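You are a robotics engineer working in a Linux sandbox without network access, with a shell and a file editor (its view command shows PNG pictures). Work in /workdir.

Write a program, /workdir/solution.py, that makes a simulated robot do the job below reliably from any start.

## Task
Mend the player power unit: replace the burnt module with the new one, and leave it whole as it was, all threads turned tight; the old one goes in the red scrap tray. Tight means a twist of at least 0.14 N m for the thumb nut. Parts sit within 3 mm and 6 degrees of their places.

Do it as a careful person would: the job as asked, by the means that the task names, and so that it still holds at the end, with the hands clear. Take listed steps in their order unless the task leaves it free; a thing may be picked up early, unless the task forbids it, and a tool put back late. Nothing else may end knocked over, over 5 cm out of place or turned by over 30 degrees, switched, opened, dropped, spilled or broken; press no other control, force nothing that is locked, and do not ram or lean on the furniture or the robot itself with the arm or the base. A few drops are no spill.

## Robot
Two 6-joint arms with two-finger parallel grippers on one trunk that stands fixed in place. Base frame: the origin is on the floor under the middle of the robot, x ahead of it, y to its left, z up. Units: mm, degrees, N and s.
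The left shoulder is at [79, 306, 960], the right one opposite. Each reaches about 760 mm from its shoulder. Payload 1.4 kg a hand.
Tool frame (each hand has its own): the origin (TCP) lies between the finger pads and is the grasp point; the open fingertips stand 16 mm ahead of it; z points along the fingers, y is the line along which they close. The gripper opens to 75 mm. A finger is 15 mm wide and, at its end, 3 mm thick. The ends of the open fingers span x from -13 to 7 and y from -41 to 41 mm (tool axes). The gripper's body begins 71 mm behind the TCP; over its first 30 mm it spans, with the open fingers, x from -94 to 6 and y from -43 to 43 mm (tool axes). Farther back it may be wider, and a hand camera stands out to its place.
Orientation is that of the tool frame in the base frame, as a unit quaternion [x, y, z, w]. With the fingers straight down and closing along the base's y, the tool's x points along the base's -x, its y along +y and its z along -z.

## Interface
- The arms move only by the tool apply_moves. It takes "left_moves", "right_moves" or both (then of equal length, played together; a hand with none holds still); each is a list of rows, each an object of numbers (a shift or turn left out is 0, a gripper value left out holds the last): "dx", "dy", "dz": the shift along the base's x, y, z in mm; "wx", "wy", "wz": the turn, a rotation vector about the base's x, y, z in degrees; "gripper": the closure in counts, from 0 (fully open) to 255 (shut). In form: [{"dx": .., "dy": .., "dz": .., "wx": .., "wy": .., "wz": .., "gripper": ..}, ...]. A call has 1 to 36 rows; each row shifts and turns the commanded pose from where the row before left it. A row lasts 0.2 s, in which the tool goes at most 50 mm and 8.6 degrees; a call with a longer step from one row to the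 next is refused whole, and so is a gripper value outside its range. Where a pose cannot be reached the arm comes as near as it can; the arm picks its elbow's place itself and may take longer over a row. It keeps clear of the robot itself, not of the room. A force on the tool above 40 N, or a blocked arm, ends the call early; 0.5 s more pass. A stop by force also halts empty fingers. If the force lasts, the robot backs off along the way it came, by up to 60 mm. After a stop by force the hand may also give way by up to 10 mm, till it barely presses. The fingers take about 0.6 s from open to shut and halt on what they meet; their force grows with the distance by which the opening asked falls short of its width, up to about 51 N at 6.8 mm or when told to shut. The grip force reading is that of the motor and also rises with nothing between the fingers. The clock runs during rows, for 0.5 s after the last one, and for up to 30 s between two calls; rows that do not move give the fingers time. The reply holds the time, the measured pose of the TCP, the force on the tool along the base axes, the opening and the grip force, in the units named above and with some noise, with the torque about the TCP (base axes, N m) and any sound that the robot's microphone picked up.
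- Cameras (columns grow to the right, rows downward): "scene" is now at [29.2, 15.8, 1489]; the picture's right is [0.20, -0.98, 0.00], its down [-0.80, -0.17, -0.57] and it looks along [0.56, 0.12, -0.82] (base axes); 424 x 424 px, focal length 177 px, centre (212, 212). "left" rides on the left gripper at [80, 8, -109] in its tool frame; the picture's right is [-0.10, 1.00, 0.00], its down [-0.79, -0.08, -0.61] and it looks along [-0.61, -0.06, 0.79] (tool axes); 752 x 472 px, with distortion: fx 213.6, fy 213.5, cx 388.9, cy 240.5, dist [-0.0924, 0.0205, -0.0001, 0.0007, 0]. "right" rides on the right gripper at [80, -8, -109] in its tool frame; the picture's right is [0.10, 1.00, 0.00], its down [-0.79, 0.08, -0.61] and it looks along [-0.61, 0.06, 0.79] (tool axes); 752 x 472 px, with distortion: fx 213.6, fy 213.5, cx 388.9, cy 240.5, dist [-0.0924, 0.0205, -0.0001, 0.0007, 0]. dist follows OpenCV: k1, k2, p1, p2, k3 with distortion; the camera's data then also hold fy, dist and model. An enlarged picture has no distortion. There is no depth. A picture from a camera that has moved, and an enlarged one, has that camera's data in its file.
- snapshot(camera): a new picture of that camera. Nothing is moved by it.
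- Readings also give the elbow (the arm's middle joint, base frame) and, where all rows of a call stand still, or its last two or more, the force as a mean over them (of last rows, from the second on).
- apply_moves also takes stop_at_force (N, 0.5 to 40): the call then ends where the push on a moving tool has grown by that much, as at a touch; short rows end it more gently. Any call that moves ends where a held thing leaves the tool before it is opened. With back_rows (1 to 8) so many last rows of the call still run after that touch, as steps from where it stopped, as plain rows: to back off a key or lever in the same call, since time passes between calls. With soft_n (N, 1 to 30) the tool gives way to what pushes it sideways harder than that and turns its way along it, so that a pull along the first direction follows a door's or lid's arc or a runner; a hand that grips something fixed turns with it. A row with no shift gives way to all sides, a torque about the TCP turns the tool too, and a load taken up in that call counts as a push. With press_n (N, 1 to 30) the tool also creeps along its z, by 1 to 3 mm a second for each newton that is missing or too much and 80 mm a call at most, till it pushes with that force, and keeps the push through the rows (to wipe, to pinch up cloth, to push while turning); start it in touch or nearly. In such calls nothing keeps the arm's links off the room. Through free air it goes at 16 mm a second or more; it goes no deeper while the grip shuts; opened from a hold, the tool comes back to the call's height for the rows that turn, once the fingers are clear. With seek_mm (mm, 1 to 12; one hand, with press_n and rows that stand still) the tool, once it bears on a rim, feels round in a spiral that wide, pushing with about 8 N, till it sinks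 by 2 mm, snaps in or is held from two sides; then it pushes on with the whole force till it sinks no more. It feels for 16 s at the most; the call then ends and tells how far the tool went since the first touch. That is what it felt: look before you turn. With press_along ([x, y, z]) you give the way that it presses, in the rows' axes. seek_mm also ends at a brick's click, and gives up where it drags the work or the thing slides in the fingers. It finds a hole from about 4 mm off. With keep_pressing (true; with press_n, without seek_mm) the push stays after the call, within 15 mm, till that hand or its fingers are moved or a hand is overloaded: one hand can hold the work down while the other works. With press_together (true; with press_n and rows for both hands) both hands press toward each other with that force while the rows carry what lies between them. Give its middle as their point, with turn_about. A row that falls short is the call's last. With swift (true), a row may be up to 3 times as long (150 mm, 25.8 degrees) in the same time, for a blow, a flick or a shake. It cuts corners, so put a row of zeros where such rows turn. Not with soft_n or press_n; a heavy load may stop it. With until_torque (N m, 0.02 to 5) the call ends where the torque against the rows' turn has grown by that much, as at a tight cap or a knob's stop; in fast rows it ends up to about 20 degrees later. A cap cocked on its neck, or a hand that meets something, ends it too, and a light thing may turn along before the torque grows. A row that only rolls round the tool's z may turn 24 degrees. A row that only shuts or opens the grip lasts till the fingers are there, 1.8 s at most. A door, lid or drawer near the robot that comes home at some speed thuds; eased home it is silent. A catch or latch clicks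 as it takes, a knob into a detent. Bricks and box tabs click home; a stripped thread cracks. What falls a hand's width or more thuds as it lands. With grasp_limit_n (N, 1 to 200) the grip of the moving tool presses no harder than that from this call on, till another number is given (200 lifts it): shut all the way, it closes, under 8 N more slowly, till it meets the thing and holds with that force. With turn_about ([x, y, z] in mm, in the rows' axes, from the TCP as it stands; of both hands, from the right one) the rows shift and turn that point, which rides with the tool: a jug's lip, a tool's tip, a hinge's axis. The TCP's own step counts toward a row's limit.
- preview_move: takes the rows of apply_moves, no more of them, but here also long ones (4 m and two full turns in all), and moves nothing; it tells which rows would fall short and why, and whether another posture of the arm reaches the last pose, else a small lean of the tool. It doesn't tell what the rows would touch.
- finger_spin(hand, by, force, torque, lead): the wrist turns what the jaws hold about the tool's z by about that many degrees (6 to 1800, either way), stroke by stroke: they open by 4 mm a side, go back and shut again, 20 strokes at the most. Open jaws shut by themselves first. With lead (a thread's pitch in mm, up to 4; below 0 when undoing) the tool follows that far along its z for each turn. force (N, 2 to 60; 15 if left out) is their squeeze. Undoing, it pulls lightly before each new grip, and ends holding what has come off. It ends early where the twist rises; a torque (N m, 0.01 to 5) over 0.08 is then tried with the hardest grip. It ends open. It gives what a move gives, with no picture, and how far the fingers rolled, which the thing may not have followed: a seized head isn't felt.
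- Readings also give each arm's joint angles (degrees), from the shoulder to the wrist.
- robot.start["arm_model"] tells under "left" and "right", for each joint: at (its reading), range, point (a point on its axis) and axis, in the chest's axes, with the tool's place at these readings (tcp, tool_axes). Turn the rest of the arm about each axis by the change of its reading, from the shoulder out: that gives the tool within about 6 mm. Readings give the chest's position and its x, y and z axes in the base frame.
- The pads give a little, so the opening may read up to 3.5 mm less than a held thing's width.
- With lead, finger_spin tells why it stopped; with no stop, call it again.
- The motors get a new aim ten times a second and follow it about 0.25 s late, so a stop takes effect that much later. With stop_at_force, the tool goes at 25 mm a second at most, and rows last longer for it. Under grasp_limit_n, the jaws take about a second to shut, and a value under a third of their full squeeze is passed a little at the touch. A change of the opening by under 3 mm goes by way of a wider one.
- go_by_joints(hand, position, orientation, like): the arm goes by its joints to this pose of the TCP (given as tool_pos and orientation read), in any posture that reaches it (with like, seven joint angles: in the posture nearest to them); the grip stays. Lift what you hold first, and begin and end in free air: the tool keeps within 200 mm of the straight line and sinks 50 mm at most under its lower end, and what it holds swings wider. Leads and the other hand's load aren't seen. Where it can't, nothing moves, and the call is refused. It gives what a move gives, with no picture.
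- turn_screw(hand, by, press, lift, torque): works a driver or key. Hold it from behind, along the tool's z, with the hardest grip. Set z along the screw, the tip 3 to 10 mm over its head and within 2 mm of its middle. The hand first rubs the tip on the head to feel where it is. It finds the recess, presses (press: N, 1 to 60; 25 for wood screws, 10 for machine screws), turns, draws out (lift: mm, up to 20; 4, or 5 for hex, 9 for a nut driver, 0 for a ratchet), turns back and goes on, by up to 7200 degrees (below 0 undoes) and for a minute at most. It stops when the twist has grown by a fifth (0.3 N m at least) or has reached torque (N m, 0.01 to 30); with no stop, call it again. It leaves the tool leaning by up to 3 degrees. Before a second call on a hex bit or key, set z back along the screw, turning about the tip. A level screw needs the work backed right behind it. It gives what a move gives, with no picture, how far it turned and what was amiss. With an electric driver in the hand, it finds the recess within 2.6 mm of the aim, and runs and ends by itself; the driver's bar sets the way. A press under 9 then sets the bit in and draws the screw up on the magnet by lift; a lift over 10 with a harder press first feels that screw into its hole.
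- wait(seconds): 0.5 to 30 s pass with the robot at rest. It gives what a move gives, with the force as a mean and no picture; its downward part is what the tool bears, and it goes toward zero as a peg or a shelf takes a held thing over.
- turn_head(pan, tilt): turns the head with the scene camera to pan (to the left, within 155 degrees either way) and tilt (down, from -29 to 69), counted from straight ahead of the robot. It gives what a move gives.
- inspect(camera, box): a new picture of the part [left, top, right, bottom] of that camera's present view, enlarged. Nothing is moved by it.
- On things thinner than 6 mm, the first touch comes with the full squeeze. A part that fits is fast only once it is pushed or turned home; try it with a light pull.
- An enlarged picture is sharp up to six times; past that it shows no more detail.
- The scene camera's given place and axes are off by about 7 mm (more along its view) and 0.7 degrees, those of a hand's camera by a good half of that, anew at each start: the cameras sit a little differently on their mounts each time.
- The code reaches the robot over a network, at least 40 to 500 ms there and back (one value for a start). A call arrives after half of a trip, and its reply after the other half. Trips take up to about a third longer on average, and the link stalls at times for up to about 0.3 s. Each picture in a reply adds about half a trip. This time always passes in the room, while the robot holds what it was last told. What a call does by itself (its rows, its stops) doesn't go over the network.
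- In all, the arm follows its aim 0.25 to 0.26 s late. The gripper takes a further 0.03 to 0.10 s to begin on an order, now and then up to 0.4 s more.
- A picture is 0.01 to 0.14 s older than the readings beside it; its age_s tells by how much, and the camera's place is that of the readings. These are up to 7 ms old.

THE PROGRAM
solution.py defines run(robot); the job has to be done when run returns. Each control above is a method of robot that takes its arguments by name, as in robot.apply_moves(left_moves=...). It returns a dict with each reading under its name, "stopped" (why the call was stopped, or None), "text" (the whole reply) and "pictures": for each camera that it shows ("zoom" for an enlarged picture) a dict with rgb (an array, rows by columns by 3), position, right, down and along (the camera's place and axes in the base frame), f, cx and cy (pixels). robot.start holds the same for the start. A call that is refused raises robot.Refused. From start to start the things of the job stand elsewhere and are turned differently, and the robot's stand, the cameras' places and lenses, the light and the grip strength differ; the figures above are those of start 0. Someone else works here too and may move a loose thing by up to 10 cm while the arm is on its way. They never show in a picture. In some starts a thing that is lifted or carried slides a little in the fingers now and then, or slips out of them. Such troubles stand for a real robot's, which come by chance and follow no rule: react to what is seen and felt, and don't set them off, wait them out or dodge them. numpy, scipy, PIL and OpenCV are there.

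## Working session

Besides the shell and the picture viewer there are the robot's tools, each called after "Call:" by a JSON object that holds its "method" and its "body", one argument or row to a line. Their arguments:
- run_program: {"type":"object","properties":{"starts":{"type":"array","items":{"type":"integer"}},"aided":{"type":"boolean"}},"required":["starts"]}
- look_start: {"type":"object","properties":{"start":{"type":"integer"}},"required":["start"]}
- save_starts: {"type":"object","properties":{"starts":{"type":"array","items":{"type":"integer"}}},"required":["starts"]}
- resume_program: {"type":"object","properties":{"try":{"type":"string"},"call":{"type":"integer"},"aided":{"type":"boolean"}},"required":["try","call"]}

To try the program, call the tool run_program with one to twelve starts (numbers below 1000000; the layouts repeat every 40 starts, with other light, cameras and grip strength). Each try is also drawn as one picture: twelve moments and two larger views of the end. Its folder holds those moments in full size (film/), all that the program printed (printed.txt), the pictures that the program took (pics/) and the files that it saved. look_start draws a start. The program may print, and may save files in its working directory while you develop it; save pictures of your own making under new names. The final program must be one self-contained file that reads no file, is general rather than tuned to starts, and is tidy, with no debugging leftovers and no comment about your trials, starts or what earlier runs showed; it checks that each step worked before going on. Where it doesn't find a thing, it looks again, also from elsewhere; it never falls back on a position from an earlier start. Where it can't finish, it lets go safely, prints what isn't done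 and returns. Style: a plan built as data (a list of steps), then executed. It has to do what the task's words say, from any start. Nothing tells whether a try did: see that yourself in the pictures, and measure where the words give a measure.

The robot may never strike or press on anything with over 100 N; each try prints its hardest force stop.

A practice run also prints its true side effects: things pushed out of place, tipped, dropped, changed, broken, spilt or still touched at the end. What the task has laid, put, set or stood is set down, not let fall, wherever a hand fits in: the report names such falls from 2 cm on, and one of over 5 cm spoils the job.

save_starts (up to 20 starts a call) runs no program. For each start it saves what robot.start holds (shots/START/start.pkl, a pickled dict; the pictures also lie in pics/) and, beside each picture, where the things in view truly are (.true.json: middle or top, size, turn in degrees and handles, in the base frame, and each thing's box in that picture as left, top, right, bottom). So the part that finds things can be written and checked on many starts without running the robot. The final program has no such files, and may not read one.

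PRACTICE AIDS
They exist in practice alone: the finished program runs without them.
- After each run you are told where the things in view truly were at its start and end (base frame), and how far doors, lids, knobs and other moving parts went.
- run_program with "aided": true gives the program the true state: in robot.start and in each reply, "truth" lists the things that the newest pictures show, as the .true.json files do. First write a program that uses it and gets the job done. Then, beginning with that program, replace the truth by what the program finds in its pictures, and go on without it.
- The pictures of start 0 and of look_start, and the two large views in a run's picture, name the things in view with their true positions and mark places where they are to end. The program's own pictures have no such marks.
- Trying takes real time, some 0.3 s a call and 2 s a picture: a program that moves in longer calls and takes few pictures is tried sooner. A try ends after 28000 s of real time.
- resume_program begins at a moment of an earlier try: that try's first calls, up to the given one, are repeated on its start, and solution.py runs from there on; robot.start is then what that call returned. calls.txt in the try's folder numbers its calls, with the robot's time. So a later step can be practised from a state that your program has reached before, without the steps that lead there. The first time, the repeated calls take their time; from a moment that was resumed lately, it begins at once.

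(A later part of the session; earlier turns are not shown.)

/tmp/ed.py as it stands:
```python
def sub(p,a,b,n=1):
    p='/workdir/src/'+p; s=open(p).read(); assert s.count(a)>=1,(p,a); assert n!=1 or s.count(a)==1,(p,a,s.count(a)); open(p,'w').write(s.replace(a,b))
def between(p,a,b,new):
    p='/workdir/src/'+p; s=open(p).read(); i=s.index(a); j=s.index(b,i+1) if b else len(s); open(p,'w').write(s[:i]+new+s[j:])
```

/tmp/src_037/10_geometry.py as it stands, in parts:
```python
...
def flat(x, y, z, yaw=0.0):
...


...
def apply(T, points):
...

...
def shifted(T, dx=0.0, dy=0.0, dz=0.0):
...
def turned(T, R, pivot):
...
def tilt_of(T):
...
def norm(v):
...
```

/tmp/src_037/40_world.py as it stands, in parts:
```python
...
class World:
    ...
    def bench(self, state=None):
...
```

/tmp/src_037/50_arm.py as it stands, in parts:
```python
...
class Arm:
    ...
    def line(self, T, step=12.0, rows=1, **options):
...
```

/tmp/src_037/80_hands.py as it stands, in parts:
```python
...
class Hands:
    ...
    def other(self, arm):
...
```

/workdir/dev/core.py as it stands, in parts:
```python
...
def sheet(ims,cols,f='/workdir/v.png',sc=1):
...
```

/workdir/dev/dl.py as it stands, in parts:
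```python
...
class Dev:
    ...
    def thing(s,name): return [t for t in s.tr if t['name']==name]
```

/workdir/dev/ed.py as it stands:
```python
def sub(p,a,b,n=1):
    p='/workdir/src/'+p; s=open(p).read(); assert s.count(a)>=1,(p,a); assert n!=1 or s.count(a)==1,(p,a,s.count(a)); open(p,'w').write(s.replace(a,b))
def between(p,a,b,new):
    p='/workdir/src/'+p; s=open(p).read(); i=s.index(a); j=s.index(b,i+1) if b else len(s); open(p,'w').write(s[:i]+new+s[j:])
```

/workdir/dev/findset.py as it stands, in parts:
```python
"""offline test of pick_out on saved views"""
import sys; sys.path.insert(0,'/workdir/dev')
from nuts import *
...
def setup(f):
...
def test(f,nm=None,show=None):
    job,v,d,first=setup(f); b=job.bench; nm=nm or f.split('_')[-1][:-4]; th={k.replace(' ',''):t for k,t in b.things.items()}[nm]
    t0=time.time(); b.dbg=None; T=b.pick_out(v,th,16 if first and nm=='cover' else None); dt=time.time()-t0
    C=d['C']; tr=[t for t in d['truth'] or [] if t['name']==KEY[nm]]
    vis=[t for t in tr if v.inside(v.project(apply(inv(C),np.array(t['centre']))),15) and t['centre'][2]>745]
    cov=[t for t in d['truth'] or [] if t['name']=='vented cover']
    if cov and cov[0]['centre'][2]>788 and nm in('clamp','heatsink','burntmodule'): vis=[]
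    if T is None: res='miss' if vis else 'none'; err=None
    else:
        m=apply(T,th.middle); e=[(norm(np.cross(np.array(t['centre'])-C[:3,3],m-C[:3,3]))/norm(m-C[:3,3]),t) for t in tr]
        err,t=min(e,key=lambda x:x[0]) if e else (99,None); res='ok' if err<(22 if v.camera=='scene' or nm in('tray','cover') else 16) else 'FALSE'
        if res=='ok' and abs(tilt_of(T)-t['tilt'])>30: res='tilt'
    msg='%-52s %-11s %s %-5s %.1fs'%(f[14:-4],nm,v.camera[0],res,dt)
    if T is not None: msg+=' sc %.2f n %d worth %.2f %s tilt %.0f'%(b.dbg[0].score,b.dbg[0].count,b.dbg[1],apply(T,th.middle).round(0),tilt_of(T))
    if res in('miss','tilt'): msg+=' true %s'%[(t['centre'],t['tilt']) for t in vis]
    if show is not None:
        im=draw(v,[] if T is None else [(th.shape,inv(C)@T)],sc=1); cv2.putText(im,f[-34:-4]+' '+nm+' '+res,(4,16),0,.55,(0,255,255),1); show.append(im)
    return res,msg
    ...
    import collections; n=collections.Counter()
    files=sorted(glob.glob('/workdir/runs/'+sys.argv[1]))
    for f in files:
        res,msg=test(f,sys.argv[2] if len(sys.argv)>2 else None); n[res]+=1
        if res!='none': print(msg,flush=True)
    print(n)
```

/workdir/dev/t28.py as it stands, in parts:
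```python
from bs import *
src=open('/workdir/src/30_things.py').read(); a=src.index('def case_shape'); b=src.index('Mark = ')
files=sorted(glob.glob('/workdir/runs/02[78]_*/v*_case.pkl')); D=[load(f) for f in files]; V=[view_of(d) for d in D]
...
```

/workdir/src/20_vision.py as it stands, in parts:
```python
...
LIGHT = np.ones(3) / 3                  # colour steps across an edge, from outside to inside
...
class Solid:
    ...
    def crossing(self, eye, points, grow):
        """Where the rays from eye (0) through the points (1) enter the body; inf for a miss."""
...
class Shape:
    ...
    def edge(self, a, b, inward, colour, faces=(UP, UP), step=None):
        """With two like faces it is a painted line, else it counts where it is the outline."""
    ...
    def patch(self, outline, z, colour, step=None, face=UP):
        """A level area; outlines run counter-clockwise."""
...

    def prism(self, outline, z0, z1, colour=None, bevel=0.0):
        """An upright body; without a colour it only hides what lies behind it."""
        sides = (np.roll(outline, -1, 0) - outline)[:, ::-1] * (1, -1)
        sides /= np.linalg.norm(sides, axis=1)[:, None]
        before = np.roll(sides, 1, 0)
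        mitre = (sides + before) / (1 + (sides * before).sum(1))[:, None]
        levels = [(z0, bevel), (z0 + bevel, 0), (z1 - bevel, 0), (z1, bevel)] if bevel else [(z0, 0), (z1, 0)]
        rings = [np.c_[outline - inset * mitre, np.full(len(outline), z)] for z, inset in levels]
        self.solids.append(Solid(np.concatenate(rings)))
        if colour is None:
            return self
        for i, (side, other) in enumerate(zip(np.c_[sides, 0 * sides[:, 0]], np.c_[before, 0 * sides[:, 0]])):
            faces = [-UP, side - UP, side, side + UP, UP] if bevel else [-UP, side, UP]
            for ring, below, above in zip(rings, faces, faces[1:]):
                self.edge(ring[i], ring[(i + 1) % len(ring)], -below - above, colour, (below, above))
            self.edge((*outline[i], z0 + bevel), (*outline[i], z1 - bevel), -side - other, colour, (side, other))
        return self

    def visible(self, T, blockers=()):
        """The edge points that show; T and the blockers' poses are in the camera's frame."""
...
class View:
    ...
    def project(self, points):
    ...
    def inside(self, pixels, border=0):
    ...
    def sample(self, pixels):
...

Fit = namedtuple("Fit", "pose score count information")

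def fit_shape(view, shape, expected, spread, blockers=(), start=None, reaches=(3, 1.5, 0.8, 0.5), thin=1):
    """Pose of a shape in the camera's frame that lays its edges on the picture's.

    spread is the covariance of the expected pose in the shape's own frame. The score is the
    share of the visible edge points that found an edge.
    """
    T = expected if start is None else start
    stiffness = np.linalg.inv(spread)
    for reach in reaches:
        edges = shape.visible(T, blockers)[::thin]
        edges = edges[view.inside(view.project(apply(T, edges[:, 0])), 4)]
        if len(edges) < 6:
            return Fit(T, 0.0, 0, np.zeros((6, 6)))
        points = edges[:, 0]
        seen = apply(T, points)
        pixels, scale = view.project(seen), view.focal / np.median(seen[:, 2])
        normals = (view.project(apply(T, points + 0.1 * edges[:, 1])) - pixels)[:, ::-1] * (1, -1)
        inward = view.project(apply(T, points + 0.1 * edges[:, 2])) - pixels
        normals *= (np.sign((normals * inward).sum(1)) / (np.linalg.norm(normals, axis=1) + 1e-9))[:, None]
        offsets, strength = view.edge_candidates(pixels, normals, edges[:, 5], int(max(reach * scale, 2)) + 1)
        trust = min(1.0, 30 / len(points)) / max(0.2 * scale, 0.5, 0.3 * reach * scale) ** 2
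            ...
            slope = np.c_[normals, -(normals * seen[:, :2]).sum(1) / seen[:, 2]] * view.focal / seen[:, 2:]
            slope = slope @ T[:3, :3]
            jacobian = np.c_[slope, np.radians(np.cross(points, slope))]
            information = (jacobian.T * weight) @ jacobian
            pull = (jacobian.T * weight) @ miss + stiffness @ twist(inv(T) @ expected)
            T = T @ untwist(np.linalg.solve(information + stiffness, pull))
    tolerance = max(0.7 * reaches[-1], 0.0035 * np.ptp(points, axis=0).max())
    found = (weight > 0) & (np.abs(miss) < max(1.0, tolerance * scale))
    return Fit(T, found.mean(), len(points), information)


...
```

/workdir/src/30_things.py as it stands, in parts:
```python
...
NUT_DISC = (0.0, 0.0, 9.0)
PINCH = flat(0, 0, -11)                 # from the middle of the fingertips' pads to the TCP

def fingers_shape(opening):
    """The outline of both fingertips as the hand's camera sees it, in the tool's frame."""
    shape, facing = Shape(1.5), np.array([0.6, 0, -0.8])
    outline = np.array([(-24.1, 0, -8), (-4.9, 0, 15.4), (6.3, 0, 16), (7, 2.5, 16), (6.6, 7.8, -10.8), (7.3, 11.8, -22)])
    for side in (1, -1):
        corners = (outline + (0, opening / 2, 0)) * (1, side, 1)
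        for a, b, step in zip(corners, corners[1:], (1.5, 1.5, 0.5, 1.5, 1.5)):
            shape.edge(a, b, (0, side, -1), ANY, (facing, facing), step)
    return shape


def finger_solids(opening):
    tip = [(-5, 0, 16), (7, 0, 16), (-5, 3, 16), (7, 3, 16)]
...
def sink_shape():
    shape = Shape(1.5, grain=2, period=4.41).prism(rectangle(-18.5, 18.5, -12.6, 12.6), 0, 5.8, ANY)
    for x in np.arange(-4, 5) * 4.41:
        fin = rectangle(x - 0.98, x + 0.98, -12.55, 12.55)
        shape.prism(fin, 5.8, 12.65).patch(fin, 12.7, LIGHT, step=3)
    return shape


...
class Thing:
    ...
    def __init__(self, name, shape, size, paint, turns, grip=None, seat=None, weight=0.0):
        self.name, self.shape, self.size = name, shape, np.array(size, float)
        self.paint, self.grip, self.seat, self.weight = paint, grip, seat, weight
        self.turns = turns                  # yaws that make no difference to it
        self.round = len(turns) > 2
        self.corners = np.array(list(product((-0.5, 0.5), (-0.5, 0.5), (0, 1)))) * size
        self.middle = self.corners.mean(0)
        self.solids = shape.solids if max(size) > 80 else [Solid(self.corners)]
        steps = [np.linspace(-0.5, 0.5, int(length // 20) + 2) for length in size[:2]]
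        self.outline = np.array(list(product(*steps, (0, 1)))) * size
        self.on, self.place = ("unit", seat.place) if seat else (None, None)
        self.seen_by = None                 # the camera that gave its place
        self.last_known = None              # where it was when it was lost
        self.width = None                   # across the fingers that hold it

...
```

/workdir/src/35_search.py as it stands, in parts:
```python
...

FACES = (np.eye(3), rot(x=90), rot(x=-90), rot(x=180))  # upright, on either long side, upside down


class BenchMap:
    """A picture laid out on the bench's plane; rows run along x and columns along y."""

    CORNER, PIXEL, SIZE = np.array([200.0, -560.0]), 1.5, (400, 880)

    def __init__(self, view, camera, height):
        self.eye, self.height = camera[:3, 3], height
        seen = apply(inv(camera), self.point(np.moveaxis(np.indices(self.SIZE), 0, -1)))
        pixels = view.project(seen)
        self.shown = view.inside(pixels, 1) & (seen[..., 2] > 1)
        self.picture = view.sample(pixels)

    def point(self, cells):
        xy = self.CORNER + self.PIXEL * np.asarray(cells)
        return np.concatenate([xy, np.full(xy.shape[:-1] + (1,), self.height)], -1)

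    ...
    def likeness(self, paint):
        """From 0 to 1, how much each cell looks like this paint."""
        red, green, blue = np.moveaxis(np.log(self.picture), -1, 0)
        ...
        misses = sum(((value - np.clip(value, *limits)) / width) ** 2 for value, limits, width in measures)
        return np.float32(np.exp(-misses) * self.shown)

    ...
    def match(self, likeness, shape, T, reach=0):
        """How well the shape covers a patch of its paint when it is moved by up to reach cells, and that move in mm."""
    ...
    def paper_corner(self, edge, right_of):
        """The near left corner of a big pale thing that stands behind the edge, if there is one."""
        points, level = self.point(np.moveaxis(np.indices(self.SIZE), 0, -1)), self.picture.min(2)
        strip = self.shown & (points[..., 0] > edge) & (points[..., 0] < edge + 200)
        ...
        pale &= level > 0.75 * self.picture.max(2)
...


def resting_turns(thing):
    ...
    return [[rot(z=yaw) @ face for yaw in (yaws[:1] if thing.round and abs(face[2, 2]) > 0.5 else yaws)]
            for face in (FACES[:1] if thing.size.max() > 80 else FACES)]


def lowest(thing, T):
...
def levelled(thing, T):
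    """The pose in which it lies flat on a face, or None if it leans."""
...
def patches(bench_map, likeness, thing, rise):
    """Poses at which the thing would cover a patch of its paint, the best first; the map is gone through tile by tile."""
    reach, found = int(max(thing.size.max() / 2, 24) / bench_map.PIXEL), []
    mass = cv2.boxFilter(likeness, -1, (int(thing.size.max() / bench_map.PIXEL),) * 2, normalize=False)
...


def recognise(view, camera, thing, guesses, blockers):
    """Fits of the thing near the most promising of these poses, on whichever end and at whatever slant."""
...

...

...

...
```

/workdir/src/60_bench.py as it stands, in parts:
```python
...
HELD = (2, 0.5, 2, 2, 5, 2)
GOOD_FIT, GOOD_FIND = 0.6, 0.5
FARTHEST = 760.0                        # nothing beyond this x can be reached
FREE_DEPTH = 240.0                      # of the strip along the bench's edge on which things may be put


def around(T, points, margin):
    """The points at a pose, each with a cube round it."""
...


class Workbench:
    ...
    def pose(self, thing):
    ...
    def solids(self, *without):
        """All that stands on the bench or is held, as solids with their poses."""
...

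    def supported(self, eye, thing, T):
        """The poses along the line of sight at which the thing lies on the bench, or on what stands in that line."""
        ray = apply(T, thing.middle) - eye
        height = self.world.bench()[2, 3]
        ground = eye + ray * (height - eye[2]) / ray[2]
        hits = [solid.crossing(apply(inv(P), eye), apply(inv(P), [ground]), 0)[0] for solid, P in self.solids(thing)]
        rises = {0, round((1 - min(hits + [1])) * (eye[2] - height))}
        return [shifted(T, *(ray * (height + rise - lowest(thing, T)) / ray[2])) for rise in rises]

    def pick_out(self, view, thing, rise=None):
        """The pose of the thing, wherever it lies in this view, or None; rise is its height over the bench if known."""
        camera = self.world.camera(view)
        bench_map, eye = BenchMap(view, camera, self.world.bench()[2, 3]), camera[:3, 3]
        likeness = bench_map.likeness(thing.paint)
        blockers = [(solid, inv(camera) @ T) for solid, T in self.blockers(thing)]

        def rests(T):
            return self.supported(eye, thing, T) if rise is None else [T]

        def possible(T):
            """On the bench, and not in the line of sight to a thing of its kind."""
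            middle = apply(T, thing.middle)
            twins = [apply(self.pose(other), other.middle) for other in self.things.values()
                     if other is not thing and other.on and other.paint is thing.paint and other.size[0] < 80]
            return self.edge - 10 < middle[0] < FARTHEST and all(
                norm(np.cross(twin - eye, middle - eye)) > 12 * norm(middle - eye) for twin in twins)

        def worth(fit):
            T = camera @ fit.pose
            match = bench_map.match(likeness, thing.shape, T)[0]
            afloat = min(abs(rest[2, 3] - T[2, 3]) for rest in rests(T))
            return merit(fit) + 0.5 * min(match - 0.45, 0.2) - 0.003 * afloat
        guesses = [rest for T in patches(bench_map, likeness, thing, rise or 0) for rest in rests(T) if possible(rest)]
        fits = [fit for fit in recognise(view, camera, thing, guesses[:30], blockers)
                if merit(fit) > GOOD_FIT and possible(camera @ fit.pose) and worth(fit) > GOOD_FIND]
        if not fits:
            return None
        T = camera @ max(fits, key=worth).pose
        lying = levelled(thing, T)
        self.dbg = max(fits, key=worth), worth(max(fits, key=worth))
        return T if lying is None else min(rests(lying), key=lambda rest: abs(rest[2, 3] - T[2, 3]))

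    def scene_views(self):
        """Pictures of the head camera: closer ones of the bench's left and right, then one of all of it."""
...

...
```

View /workdir/v.png

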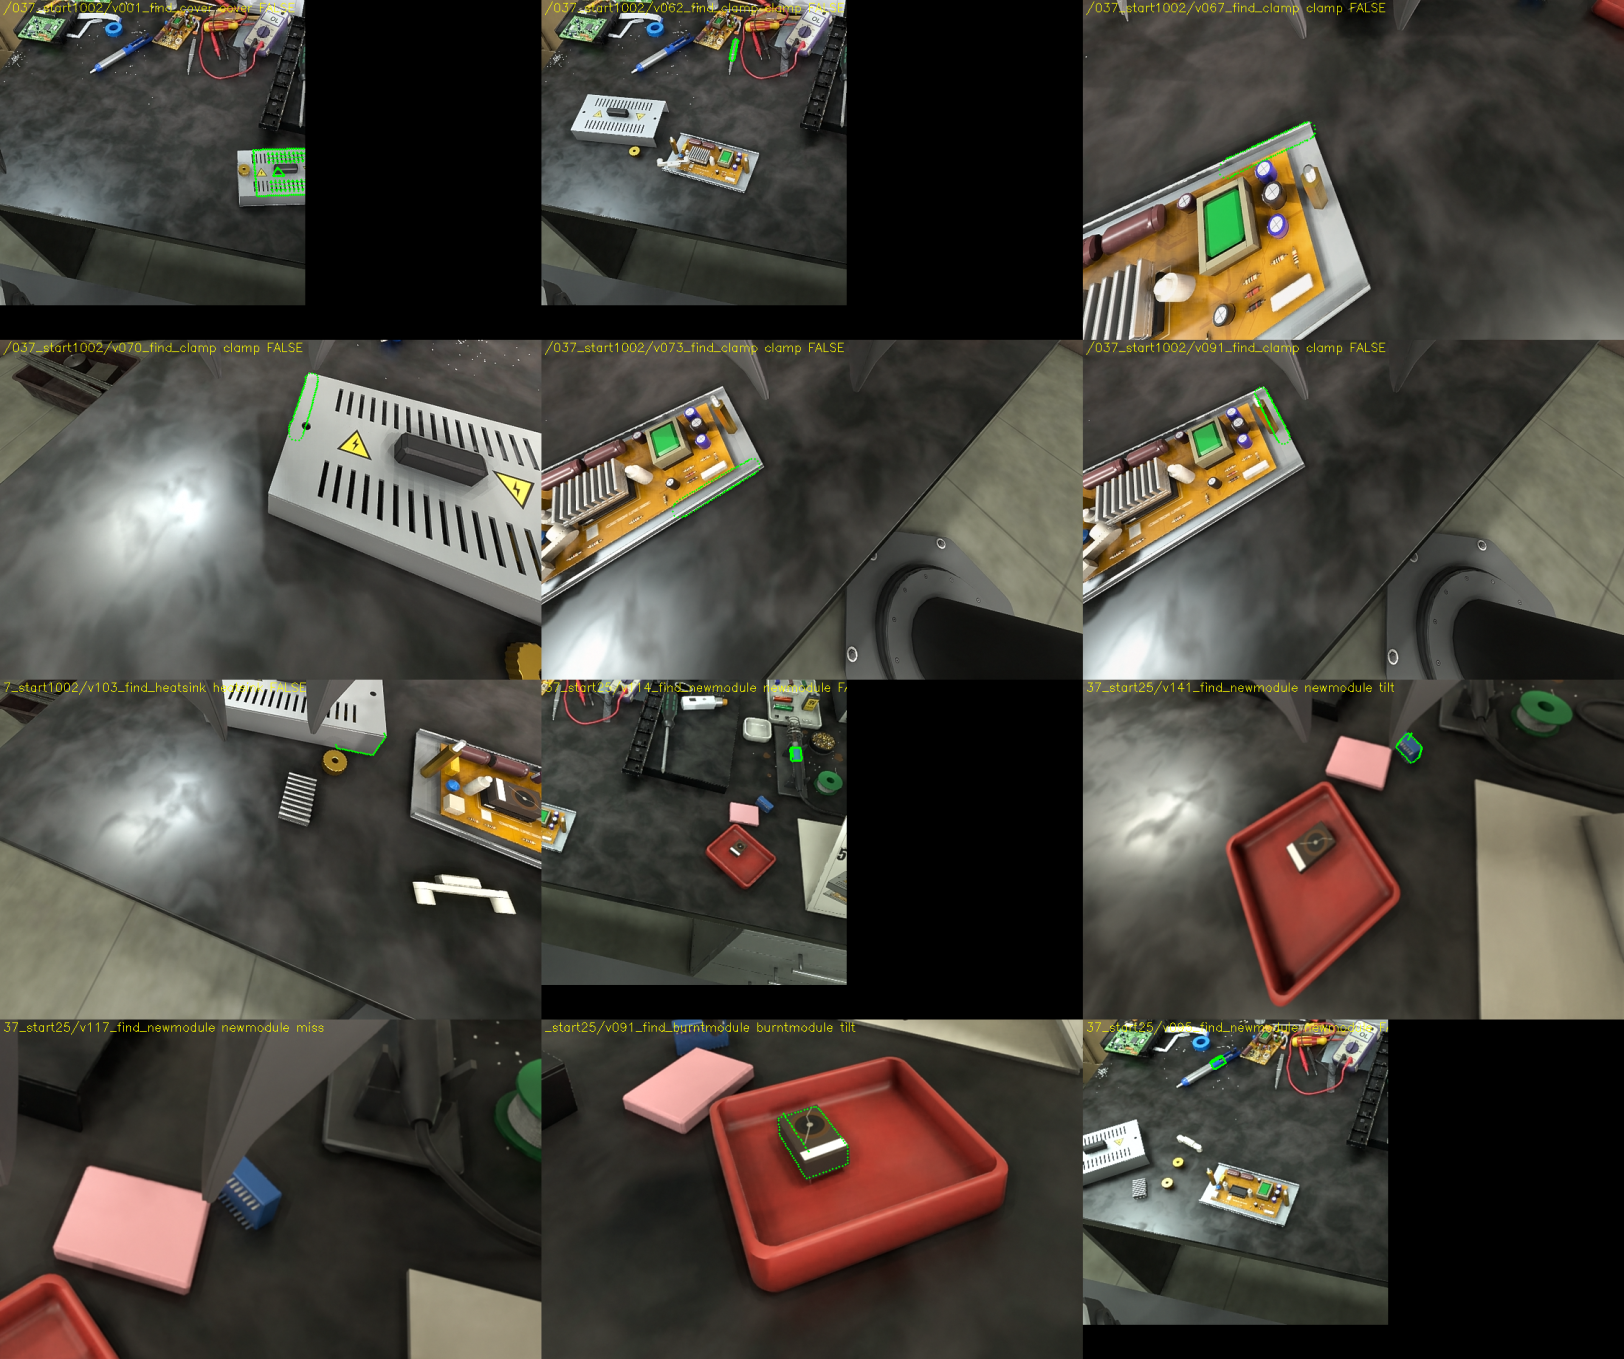

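```bash
cd /workdir; cat > /tmp/e2.py <<'E'
import sys; sys.path.insert(0,'/workdir/dev')
from ed import *
sub('20_vision.py','Fit = namedtuple("Fit", "pose score count information")','Fit = namedtuple("Fit", "pose score count information even")')
sub('20_vision.py','return Fit(T, 0.0, 0, np.zeros((6, 6)))','return Fit(T, 0.0, 0, np.zeros((6, 6)), 0.0)')
sub('20_vision.py','''    return Fit(T, found.mean(), len(points), information)
''','''    rarity = 1 / ((normals @ normals.T > 0.8).sum(1) + 2)
    return Fit(T, found.mean(), len(points), information, np.average(found, weights=rarity))
''')
sub('20_vision.py','''    share of the visible edge points that found an edge.
''','''    share of the visible edge points that found an edge; in the even one all sides count alike.
''')
sub('30_things.py','''PINCH = flat''','''FACES = (np.eye(3), rot(x=90), rot(x=-90), rot(x=180))  # upright, on either long side, upside down
PINCH = flat''')
sub('30_things.py','''        self.round = len(turns) > 2
''','''        self.round = len(turns) > 2
        self.faces = FACES if grip and max(size) < 80 else FACES[:1]
''')
sub('35_search.py','''FACES = (np.eye(3), rot(x=90), rot(x=-90), rot(x=180))  # upright, on either long side, upside down


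''','')
between('35_search.py','    CORNER, PIXEL, SIZE','    def point(','''    CORNER, EXTENT = np.array([200.0, -560.0]), np.array([600, 1320])

    def __init__(self, view, camera, height, pixel=1.5):
        self.eye, self.height, self.pixel = camera[:3, 3], height, pixel
        self.points = self.point(np.moveaxis(np.indices((self.EXTENT / pixel).astype(int)), 0, -1))
        seen = apply(inv(camera), self.points)
        pixels = view.project(seen)
        self.shown = view.inside(pixels, 1) & (seen[..., 2] > 1)
        self.picture = view.sample(pixels)

''')
sub('35_search.py','self.PIXEL','self.pixel',0)
sub('35_search.py','bench_map.PIXEL','bench_map.pixel',0)
sub('35_search.py','points, level = self.point(np.moveaxis(np.indices(self.SIZE), 0, -1)), self.picture.min(2)','points, level = self.points, self.picture.min(2)')
sub('35_search.py','''            for face in (FACES[:1] if thing.size.max() > 80 else FACES)]''','''            for face in thing.faces]''')
between('35_search.py','def recognise',None,'''def recognise(view, camera, thing, guesses, blockers, worth):
    """Fits of the thing at the most promising of these poses, on whichever face and at whatever slant, the best first."""
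    back, thin = inv(camera), max(1, len(thing.shape.edges) // 250)
    tumbles = len(thing.faces) > 1
    tilt = 14 if tumbles else 2

    def fit(guess, **options):
        turn = np.kron(np.eye(2), guess[:3, :3].T)
        spread = turn @ np.diag(np.square([8, 8, 10, tilt, tilt, 12])) @ turn.T
        return fit_shape(view, thing.shape, back @ guess, spread, blockers, **options)

    def best(poses, count):
        rough = [(fit(T, reaches=(4, 2), thin=thin), T) for T in poses]
        rough.sort(key=lambda pair: -pair[0].even * pair[0].count / (pair[0].count + 30))
        return [fit(T, start=first.pose) for first, T in rough[:count]]

    def variants(T):
        if not tumbles:
            return [T @ flat(shift * thing.shape.period, 0, 0) for shift in (-1, 1) if thing.shape.period]
        core = np.concatenate([solid.corners for solid in thing.shape.solids]).mean(0)
        turns = [rot(z=yaw) @ rot(x=roll) for yaw in (0, 180) for roll in range(0, 360, 45)]
        return [T @ turned(np.eye(4), R, core) for R in turns + [rot(y=25), rot(y=-25), rot(z=90)]]

    def distinct(fits):
        kept = []
        for one in sorted(fits, key=worth, reverse=True):
            if all(norm(np.cross(one.pose[:3, 3], other.pose[:3, 3])) > 25 * norm(one.pose[:3, 3]) for other in kept):
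                kept.append(one)
        return kept
    fits = distinct(best(guesses, 14))[:4]
    return distinct(fits + [other for first in fits for other in best(variants(camera @ first.pose), 5)])
''')
between('60_bench.py','    def supported','    def scene_views','''    def supported(self, eye, thing, T):
        """The poses along the line of sight at which the thing lies on the bench, or on what stands in that line."""
        ray, points = apply(T, thing.middle) - eye, apply(T, thing.shape.edges[::7, 0])
        on_bench = (self.world.bench()[2, 3] - lowest(thing, T)) / ray[2]
        hits = [solid.crossing(apply(inv(P), eye), apply(inv(P), points), 0) - 1 for solid, P in self.solids(thing)]
        shares = np.percentile(np.min(hits + [np.full(len(points), on_bench)], 0), (2, 30, 100), method="nearest")
        return [shifted(T, *(ray * share)) for share in np.unique(np.r_[shares, on_bench].round(2))]

    def pick_out(self, view, thing, rise=None):
        """The places in this view at which the thing may lie, the likeliest first; rise is its height, where known."""
        camera, height = self.world.camera(view), self.world.bench()[2, 3]
        bench_map, eye = BenchMap(view, camera, height, max(1.5, thing.size.max() / 50)), camera[:3, 3]
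        likeness = bench_map.likeness(thing.paint)
        blockers = [(solid, inv(camera) @ T) for solid, T in self.blockers(thing)]
        twins = [apply(self.pose(other), other.middle) - eye for other in self.things.values()
                 if other is not thing and other.on and (other.size == thing.size).all()]

        def rests(T):
            return self.supported(eye, thing, T) if rise is None else [T]

        def possible(T):
            middle = apply(T, thing.middle)
            return self.edge - 10 < middle[0] < FARTHEST and all(
                norm(np.cross(twin, middle - eye)) > 12 * norm(middle - eye) for twin in twins)

        def worth(fit):
            """How well its edges and its paint show, less what speaks against the pose."""
            T = camera @ fit.pose
            whole = min(1, fit.count / (0.85 * len(thing.shape.visible(fit.pose)) + 1))
            unpainted = max(0, 0.55 - bench_map.match(likeness, thing.shape, T)[0])
            afloat = min(abs(rest[2, 3] - T[2, 3]) for rest in rests(T))
            return (possible(T) * (fit.score + fit.even) / 2 * whole - 0.8 * unpainted - 0.004 * afloat
                    - 0.05 * (levelled(thing, T) is None))

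        def settled(T):
            lying = levelled(thing, T)
            return T if lying is None else min(rests(lying), key=lambda rest: abs(rest[2, 3] - T[2, 3]))
        guesses = [rest for T in patches(bench_map, likeness, thing, rise or 0)[:30] if possible(T) for rest in rests(T)]
        fits = recognise(view, camera, thing, guesses[:45], blockers, worth)
        self.dbg = fits
        return [Sighting(worth(fit), settled(camera @ fit.pose), view.camera) for fit in fits if worth(fit) > HINT]

''')
sub('60_bench.py','GOOD_FIT, GOOD_FIND = 0.6, 0.5\n','GOOD_FIT = 0.6\nHINT, SURE = 0.45, 0.7                  # the worth of a sighting that earns a closer look, and that is believed\n')
sub('60_bench.py','''def around(''','''Sighting = namedtuple("Sighting", "worth pose camera")


def around(''')
sub('60_bench.py','''may be put


Sighting''','''may be put

Sighting''')
E
python3 /tmp/e2.py; python3 - <<'E'
s=open('/workdir/dev/findset.py').read()
s=s.replace("T=b.pick_out(v,th,16 if first and nm=='cover' else None); dt=time.time()-t0","S=b.pick_out(v,th,16 if first and nm=='cover' else None); dt=time.time()-t0; T=S[0].pose if S else None")
s=s.replace("(b.dbg[0].score,b.dbg[0].count,b.dbg[1],apply(T,th.middle).round(0),tilt_of(T))","(b.dbg[0].score,b.dbg[0].count,S[0].worth,apply(T,th.middle).round(0),tilt_of(T))+' ev %.2f next %s'%(b.dbg[0].even,[(round(float(x.worth),2),*x.pose[:2,3].astype(int).tolist()) for x in S[1:3]])")
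s=s.replace("if res!='none': print","if res!='none' and not(res=='ok' and 'tray' in f and ('worth 0.9' in msg or 'worth 0.8' in msg)): print")
s=s.replace("'%-52s %-11s %s %-5s %.1fs'%(f[14:-4],nm","'%-20s %-11s %s %-5s %.1fs'%(f[14:].split('_find')[0].split('_new')[0],nm")
open('/workdir/dev/findset.py','w').write(s)
E
(OMP_NUM_THREADS=1 python3 dev/findset.py '037_start1002/v*find*.pkl' > /tmp/a.txt 2>&1 & OMP_NUM_THREADS=1 python3 dev/findset.py '037_start25/v*find*.pkl' > /tmp/b.txt 2>&1; wait); cut -c1-170 /tmp/a.txt /tmp/b.txt
```

```text
037_start1002/v001   cover       s FALSE 5.0s sc 0.64 n 537 worth 0.64 [426.  26. 791.] tilt 0 ev 0.64 next [(0.46, 436, -20)]
037_start1002/v008   pad         s ok    0.9s sc 1.00 n 108 worth 0.94 [ 510. -208.  750.] tilt 0 ev 1.00 next []
037_start1002/v009   newmodule   s ok    2.5s sc 1.00 n 108 worth 0.97 [ 474. -155.  758.] tilt 0 ev 1.00 next [(0.72, 692, -322)]
037_start1002/v052   cover       l ok    3.1s sc 0.98 n 516 worth 0.97 [489. 446. 774.] tilt 0 ev 0.98 next []
037_start1002/v053   cover       l ok    4.1s sc 0.96 n 605 worth 0.96 [489. 446. 773.] tilt 0 ev 0.95 next []
037_start1002/v061   clamp       l ok    11.7s sc 0.96 n 109 worth 0.96 [407. 292. 769.] tilt 90 ev 0.96 next []
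037_start1002/v062   clamp       s FALSE 10.0s sc 1.00 n 116 worth 0.94 [755. 261. 755.] tilt 0 ev 1.00 next [(0.72, 414, 293), (0.63, 406, 253)]
037_start1002/v063   clamp       l FALSE 2.2s sc 0.76 n 98 worth 0.57 [760. 265. 750.] tilt 156 ev 0.61 next []
037_start1002/v064   clamp       l FALSE 2.2s sc 0.71 n 119 worth 0.57 [758. 266. 753.] tilt 13 ev 0.60 next []
037_start1002/v065   clamp       r FALSE 11.4s sc 0.54 n 79 worth 0.47 [543. -88. 756.] tilt 0 ev 0.51 next []
037_start1002/v066   clamp       r FALSE 10.1s sc 0.78 n 118 worth 0.52 [406. 127. 764.] tilt 58 ev 0.65 next []
037_start1002/v067   clamp       l FALSE 4.7s sc 0.80 n 125 worth 0.64 [411. 147. 811.] tilt 180 ev 0.58 next [(0.48, 464, 165)]
037_start1002/v068   clamp       l ok    9.0s sc 0.82 n 111 worth 0.76 [405. 294. 775.] tilt 100 ev 0.81 next [(0.53, 412, 164), (0.45, 538, 388)]
037_start1002/v069   clamp       l ok    9.9s sc 0.95 n 104 worth 0.88 [404. 295. 776.] tilt 97 ev 0.91 next [(0.57, 455, 307)]
037_start1002/v070   clamp       l FALSE 9.7s sc 0.93 n 74 worth 0.54 [522. 537. 756.] tilt 0 ev 0.62 next [(0.49, 463, 529)]
037_start1002/v071   clamp       r FALSE 13.2s sc 0.56 n 124 worth 0.49 [ 303. -334.  756.] tilt 0 ev 0.42 next []
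037_start1002/v073   clamp       l FALSE 8.8s sc 0.71 n 90 worth 0.56 [386. 173. 763.] tilt 27 ev 0.65 next [(0.52, 382, 147)]
037_start1002/v074   clamp       l ok    13.0s sc 0.86 n 106 worth 0.87 [407. 294. 773.] tilt 90 ev 0.89 next [(0.53, 401, 159), (0.48, 480, 405)]
037_start1002/v075   clamp       l FALSE 4.6s sc 0.82 n 103 worth 0.53 [413. 170. 809.] tilt 155 ev 0.67 next []
037_start1002/v076   clamp       l ok    10.5s sc 0.97 n 107 worth 0.96 [405. 295. 772.] tilt 90 ev 0.97 next [(0.59, 451, 310)]
037_start1002/v077   clamp       l FALSE 10.3s sc 0.50 n 100 worth 0.49 [440. 524. 786.] tilt 180 ev 0.49 next []
037_start1002/v079   clamp       l ok    9.4s sc 0.67 n 122 worth 0.69 [406. 293. 773.] tilt 90 ev 0.72 next [(0.61, 414, 158), (0.46, 400, 174)]
037_start1002/v080   clamp       s FALSE 9.7s sc 1.00 n 99 worth 0.97 [754. 261. 755.] tilt 0 ev 1.00 next [(0.71, 414, 293), (0.6, 415, 241)]
037_start1002/v081   clamp       l FALSE 2.5s sc 0.67 n 136 worth 0.53 [760. 265. 752.] tilt 166 ev 0.55 next []
037_start1002/v082   clamp       l FALSE 2.5s sc 0.69 n 117 worth 0.54 [760. 266. 752.] tilt 14 ev 0.54 next []
037_start1002/v083   clamp       r FALSE 11.2s sc 0.58 n 81 worth 0.47 [543. -81. 756.] tilt 0 ev 0.45 next []
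037_start1002/v084   clamp       r FALSE 8.7s sc 0.83 n 122 worth 0.57 [406. 129. 764.] tilt 58 ev 0.67 next []
037_start1002/v085   clamp       l FALSE 5.0s sc 0.76 n 114 worth 0.62 [408. 148. 801.] tilt 180 ev 0.68 next []
037_start1002/v086   clamp       l ok    9.5s sc 0.81 n 118 worth 0.79 [406. 295. 764.] tilt 90 ev 0.80 next [(0.55, 538, 429), (0.48, 410, 143)]
037_start1002/v087   clamp       l ok    10.4s sc 0.91 n 101 worth 0.85 [405. 294. 775.] tilt 98 ev 0.90 next [(0.53, 538, 400), (0.52, 456, 308)]
037_start1002/v088   clamp       l FALSE 9.1s sc 0.93 n 74 worth 0.54 [522. 536. 757.] tilt 0 ev 0.62 next []
037_start1002/v091   clamp       l FALSE 8.1s sc 0.79 n 123 worth 0.53 [382. 175. 771.] tilt 19 ev 0.59 next [(0.51, 433, 143)]
037_start1002/v092   clamp       l ok    13.3s sc 0.88 n 105 worth 0.88 [406. 295. 773.] tilt 90 ev 0.90 next [(0.65, 476, 403)]
037_start1002/v094   clamp       l ok    10.9s sc 0.97 n 107 worth 0.96 [405. 294. 772.] tilt 90 ev 0.97 next [(0.6, 451, 310)]
037_start1002/v095   clamp       l FALSE 7.6s sc 0.76 n 88 worth 0.54 [525. 463. 787.] tilt 42 ev 0.64 next [(0.49, 513, 504), (0.49, 459, 527)]
037_start1002/v103   heatsink    l FALSE 17.6s sc 0.95 n 44 worth 0.85 [452. 371. 763.] tilt 104 ev 0.85 next [(0.76, 451, 313), (0.71, 407, 322)]
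037_start1002/v104   heatsink    l FALSE 8.4s sc 0.93 n 46 worth 0.85 [453. 371. 761.] tilt 90 ev 0.80 next [(0.63, 455, 319), (0.51, 409, 319)]
037_start1002/v112   burntmodule l ok    4.0s sc 0.89 n 102 worth 0.89 [578. 267. 757.] tilt 180 ev 0.89 next []
037_start1002/v113   burntmodule s ok    5.1s sc 0.83 n 102 worth 0.80 [575. 268. 753.] tilt 180 ev 0.83 next []
037_start1002/v120   burntmodule l ok    4.7s sc 0.83 n 81 worth 0.78 [579. 267. 756.] tilt 180 ev 0.85 next []
037_start1002/v121   burntmodule l tilt  2.5s sc 0.71 n 82 worth 0.58 [574. 269. 757.] tilt 0 ev 0.65 next [] true [([587.0, 266.0, 757.0], 180)]
037_start1002/v127   tray        s ok    2.1s sc 0.81 n 120 worth 0.76 [ 389. -226.  760.] tilt 0 ev 0.77 next []
037_start1002/v130   tray        r ok    1.7s sc 0.96 n 77 worth 0.71 [ 375. -230.  758.] tilt 0 ev 0.97 next []
037_start1002/v137   tray        r ok    3.0s sc 0.84 n 120 worth 0.78 [ 373. -227.  760.] tilt 0 ev 0.71 next []
037_start1002/v138   tray        r ok    3.0s sc 0.83 n 120 worth 0.77 [ 372. -227.  759.] tilt 0 ev 0.71 next []
037_start1002/v151   tray        r ok    2.2s sc 0.96 n 78 worth 0.73 [ 376. -230.  759.] tilt 0 ev 0.97 next []
037_start1002/v158   tray        r ok    2.1s sc 0.78 n 120 worth 0.71 [ 377. -228.  758.] tilt 0 ev 0.67 next []
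037_start1002/v159   tray        r ok    2.3s sc 0.83 n 120 worth 0.77 [ 377. -228.  758.] tilt 0 ev 0.73 next []
037_start1002/v169   tray        r ok    1.9s sc 0.96 n 81 worth 0.76 [ 376. -230.  759.] tilt 0 ev 0.97 next []
037_start1002/v176   tray        r ok    2.1s sc 0.86 n 120 worth 0.79 [ 374. -228.  758.] tilt 0 ev 0.73 next []
037_start1002/v177   tray        r ok    2.3s sc 0.82 n 120 worth 0.76 [ 373. -228.  760.] tilt 0 ev 0.70 next []
Counter({'ok': 43, 'none': 30, 'FALSE': 23, 'tilt': 1})
037_start25/v001     cover       s ok    5.4s sc 0.95 n 557 worth 0.95 [408.  43. 796.] tilt 0 ev 0.94 next []
037_start25/v006     pad         s ok    0.9s sc 0.93 n 108 worth 0.90 [ 506. -207.  754.] tilt 0 ev 0.93 next []
037_start25/v007     newmodule   s ok    2.5s sc 0.79 n 101 worth 0.81 [ 531. -244.  764.] tilt 90 ev 0.82 next [(0.74, 688, -317)]
037_start25/v068     tray        l ok    2.1s sc 0.88 n 120 worth 0.78 [ 414. -206.  756.] tilt 0 ev 0.71 next []
037_start25/v069     tray        l ok    2.1s sc 0.88 n 120 worth 0.79 [ 415. -208.  755.] tilt 0 ev 0.72 next []
037_start25/v076     tray        r ok    1.7s sc 0.82 n 120 worth 0.76 [ 403. -194.  754.] tilt 0 ev 0.70 next []
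037_start25/v077     tray        r ok    1.7s sc 0.82 n 120 worth 0.78 [ 404. -194.  754.] tilt 0 ev 0.75 next []
037_start25/v090     burntmodule l ok    5.2s sc 0.94 n 109 worth 0.88 [ 430. -202.  755.] tilt 0 ev 0.94 next []
037_start25/v091     burntmodule l ok    4.5s sc 0.99 n 109 worth 0.98 [ 429. -200.  755.] tilt 0 ev 0.99 next []
037_start25/v094     newmodule   r miss  1.0s true [([542.0, -243.0, 760.0], 90)]
037_start25/v095     newmodule   s FALSE 2.5s sc 0.73 n 100 worth 0.67 [734. 415. 754.] tilt 155 ev 0.77 next [(0.5, 644, 464)]
037_start25/v096     newmodule   s ok    2.4s sc 0.80 n 95 worth 0.82 [ 535. -241.  758.] tilt 90 ev 0.84 next [(0.7, 694, -322)]
037_start25/v097     newmodule   r miss  1.0s true [([542.0, -243.0, 760.0], 90)]
037_start25/v098     newmodule   r miss  1.0s true [([542.0, -243.0, 760.0], 90)]
037_start25/v113     newmodule   s FALSE 3.2s sc 0.75 n 100 worth 0.70 [727. 410. 756.] tilt 64 ev 0.81 next [(0.65, 759, 398), (0.47, 656, 451)]
037_start25/v114     newmodule   s ok    2.5s sc 0.83 n 95 worth 0.85 [ 534. -240.  761.] tilt 90 ev 0.87 next [(0.67, 694, -322)]
037_start25/v115     newmodule   r miss  1.9s true [([542.0, -243.0, 760.0], 90)]
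037_start25/v116     newmodule   r miss  1.1s true [([542.0, -243.0, 760.0], 90)]
037_start25/v117     newmodule   r miss  1.1s true [([542.0, -243.0, 760.0], 90)]
037_start25/v138     newmodule   s FALSE 2.5s sc 0.74 n 100 worth 0.68 [734. 415. 755.] tilt 155 ev 0.77 next []
037_start25/v139     newmodule   s ok    2.5s sc 0.82 n 95 worth 0.84 [ 535. -241.  759.] tilt 90 ev 0.85 next [(0.72, 694, -322)]
037_start25/v140     newmodule   r miss  1.4s true [([542.0, -243.0, 760.0], 90)]
037_start25/v141     newmodule   r ok    1.1s sc 0.53 n 87 worth 0.50 [ 527. -242.  762.] tilt 90 ev 0.53 next []
037_start25/v142     newmodule   r ok    1.1s sc 0.60 n 75 worth 0.52 [ 535. -238.  755.] tilt 90 ev 0.64 next []
Counter({'none': 31, 'ok': 17, 'miss': 7, 'FALSE': 3})
```

```bash
cd /workdir; cat > /tmp/e3.py <<'E'
import sys; sys.path.insert(0,'/workdir/dev')
from ed import *
sub('35_search.py','''        return np.float32(np.exp(-misses) * self.shown)''','''        return cv2.morphologyEx(np.float32(np.exp(-misses) * self.shown), cv2.MORPH_CLOSE, np.ones((3, 3)))''')
sub('30_things.py','''        shape.prism(fin, 5.8, 12.65).patch(fin, 12.7, LIGHT, step=3)
''','''        shape.prism(fin, 5.8, 12.65).patch(fin, 12.7, LIGHT, step=3).bar(x, 0.98, 12.6, 7, 12.5)
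''')
between('30_things.py','''        for side in (1, -1):
            face = np.array([0, side, 0.0])''','''    return shape


def tray_shape''','''        shape.bar(x, 0.4, 7.6, 0, 3)
''')
sub('20_vision.py','''    def prism(self, outline, z0, z1, colour=None''','''    def bar(self, x, half, y, z0, z1):
        """A light upright bar on each of the two long sides."""
        for side, edge in product((1, -1), repeat=2):
            face = (0, side, 0)
            self.edge((x + half * edge, y * side, z0), (x + half * edge, y * side, z1), (-edge, 0, 0), LIGHT, (face, face), 2.7)
        return self

    def prism(self, outline, z0, z1, colour=None''')
sub('60_bench.py','whole = min(1, fit.count / (0.85 * len(thing.shape.visible(fit.pose)) + 1))','whole = min(1, fit.count / max(0.85 * len(thing.shape.visible(fit.pose)), 55))')
E
python3 /tmp/e3.py; cat > dev/flike.py <<'E'
from findset import *
ims=[]
for a in sys.argv[1:]:
    a,*nm=a.split(':'); f=glob.glob('/workdir/runs/'+a+'_*.pkl')[0]; job,v,d,first=setup(f); nm=nm[0] if nm else f.split('_')[-1][:-4]
    print(test(f,nm,show=ims)[1]); th={k.replace(' ',''):t for k,t in job.things.items()}[nm]
    m=BenchMap(v,d['C'],d['U'][2,3]); L=m.likeness(th.paint); r=np.argwhere(m.shown); (a0,b0),(a1,b1)=r.min(0),r.max(0)
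    for im in (np.uint8(np.clip(m.picture[...,::-1]-20,0,255)),np.dstack([np.uint8(L*255)]*3)):
        im=im[a0:a1,b0:b1][::-1,::-1]; s=min(752/im.shape[1],472/im.shape[0]); ims.append(cv2.resize(im,None,fx=s,fy=s))
sheet(ims,3,sc=.66)
E
cd dev; python3 flike.py 037_start25/v117 037_start1002/v103 037_start1002/v001 037_start1000/v134:heatsink
```

```text
037_start25/v117     newmodule   r miss  1.3s true [([542.0, -243.0, 760.0], 90)]
037_start1002/v103   heatsink    l tilt  17.4s sc 1.00 n 70 worth 0.99 [380. 413. 754.] tilt 180 ev 1.00 next [(0.54, 444, 371), (0.47, 463, 312)] true [([393.0, 409.0, 756.0], 0)]
037_start1002/v001   cover       s FALSE 5.8s sc 0.59 n 549 worth 0.59 [423.  34. 791.] tilt 0 ev 0.59 next [(0.48, 436, -20)]
037_start1000/v134_case.pkl heatsink    l ok    11.0s sc 0.83 n 87 worth 0.79 [477. 250. 773.] tilt 90 ev 0.86 next [(0.54, 488, 315)]
```

View /workdir/v.png

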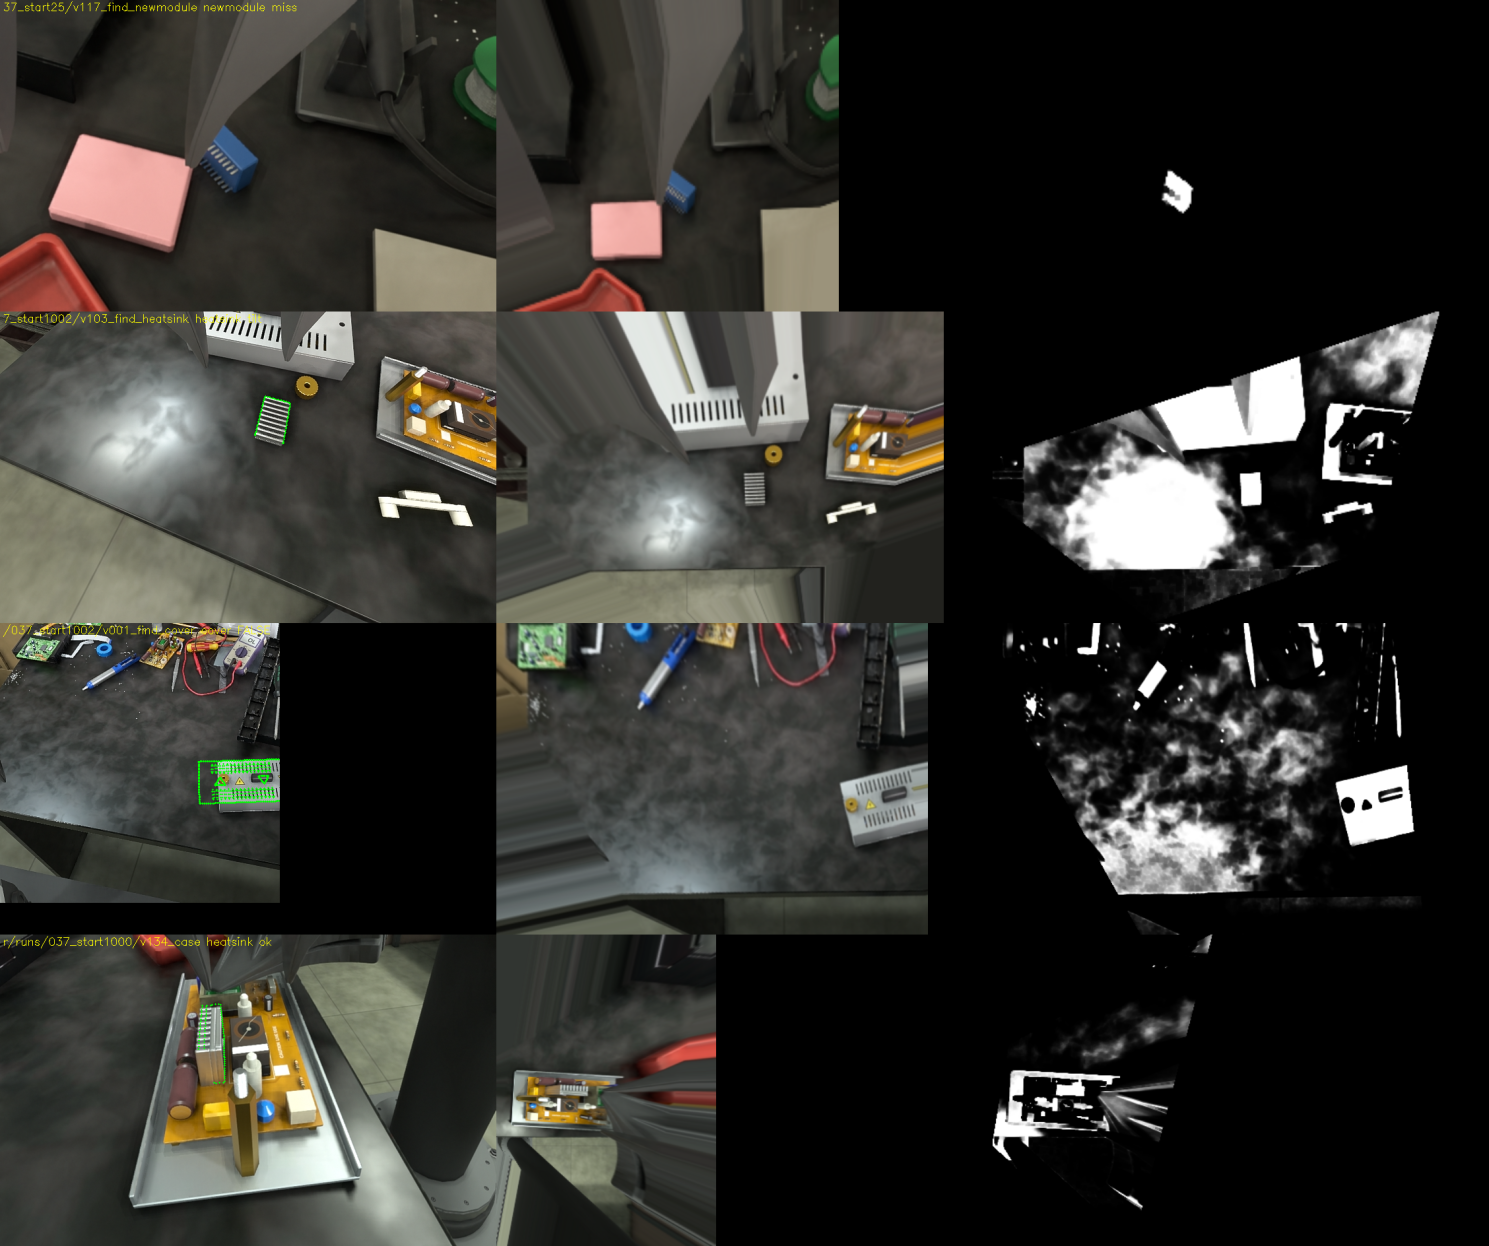

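```bash
cd /workdir; python3 - <<'E'
import sys; sys.path.insert(0,'/workdir/dev')
from ed import *
sub('35_search.py','''        kept = []
        for one in sorted(fits, key=worth, reverse=True):
''','''        """The best at each place; a face that explains more of the picture goes before a bare outline."""
        kept = []
        for one in sorted(fits, key=lambda one: -worth(one) - 0.2 * np.log(one.count + 1)):
''')
sub('35_search.py','''        return kept
''','''        return sorted(kept, key=worth, reverse=True)
''')
E
cd dev; cat > t30.py <<'E'
from findset import *
core.HINT=0.1
ims=[]
for a in ('037_start25/v117','037_start25/v142','037_start25/v116','037_start25/v098','037_start1002/v103','037_start1002/v104'):
    f=glob.glob('/workdir/runs/'+a+'_*.pkl')[0]; print(test(f,show=ims)[1])
sheet(ims,3,sc=.7)
E
python3 t30.py
```

```text
037_start25/v117     newmodule   r ok    1.9s sc 0.47 n 79 worth 0.44 [ 526. -241.  760.] tilt 90 ev 0.50 next []
037_start25/v142     newmodule   r ok    1.2s sc 0.60 n 75 worth 0.53 [ 535. -238.  755.] tilt 90 ev 0.64 next []
037_start25/v116     newmodule   r ok    1.4s sc 0.36 n 103 worth 0.33 [ 533. -248.  754.] tilt 90 ev 0.39 next []
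037_start25/v098     newmodule   r ok    1.3s sc 0.47 n 83 worth 0.27 [ 538. -240.  755.] tilt 90 ev 0.44 next []
037_start1002/v103   heatsink    l ok    19.5s sc 0.99 n 216 worth 0.98 [379. 413. 754.] tilt 0 ev 0.96 next [(0.54, 444, 371), (0.47, 463, 312)]
037_start1002/v104   heatsink    l ok    8.7s sc 0.95 n 217 worth 0.93 [379. 413. 755.] tilt 0 ev 0.90 next [(0.51, 441, 371), (0.46, 409, 322)]
```

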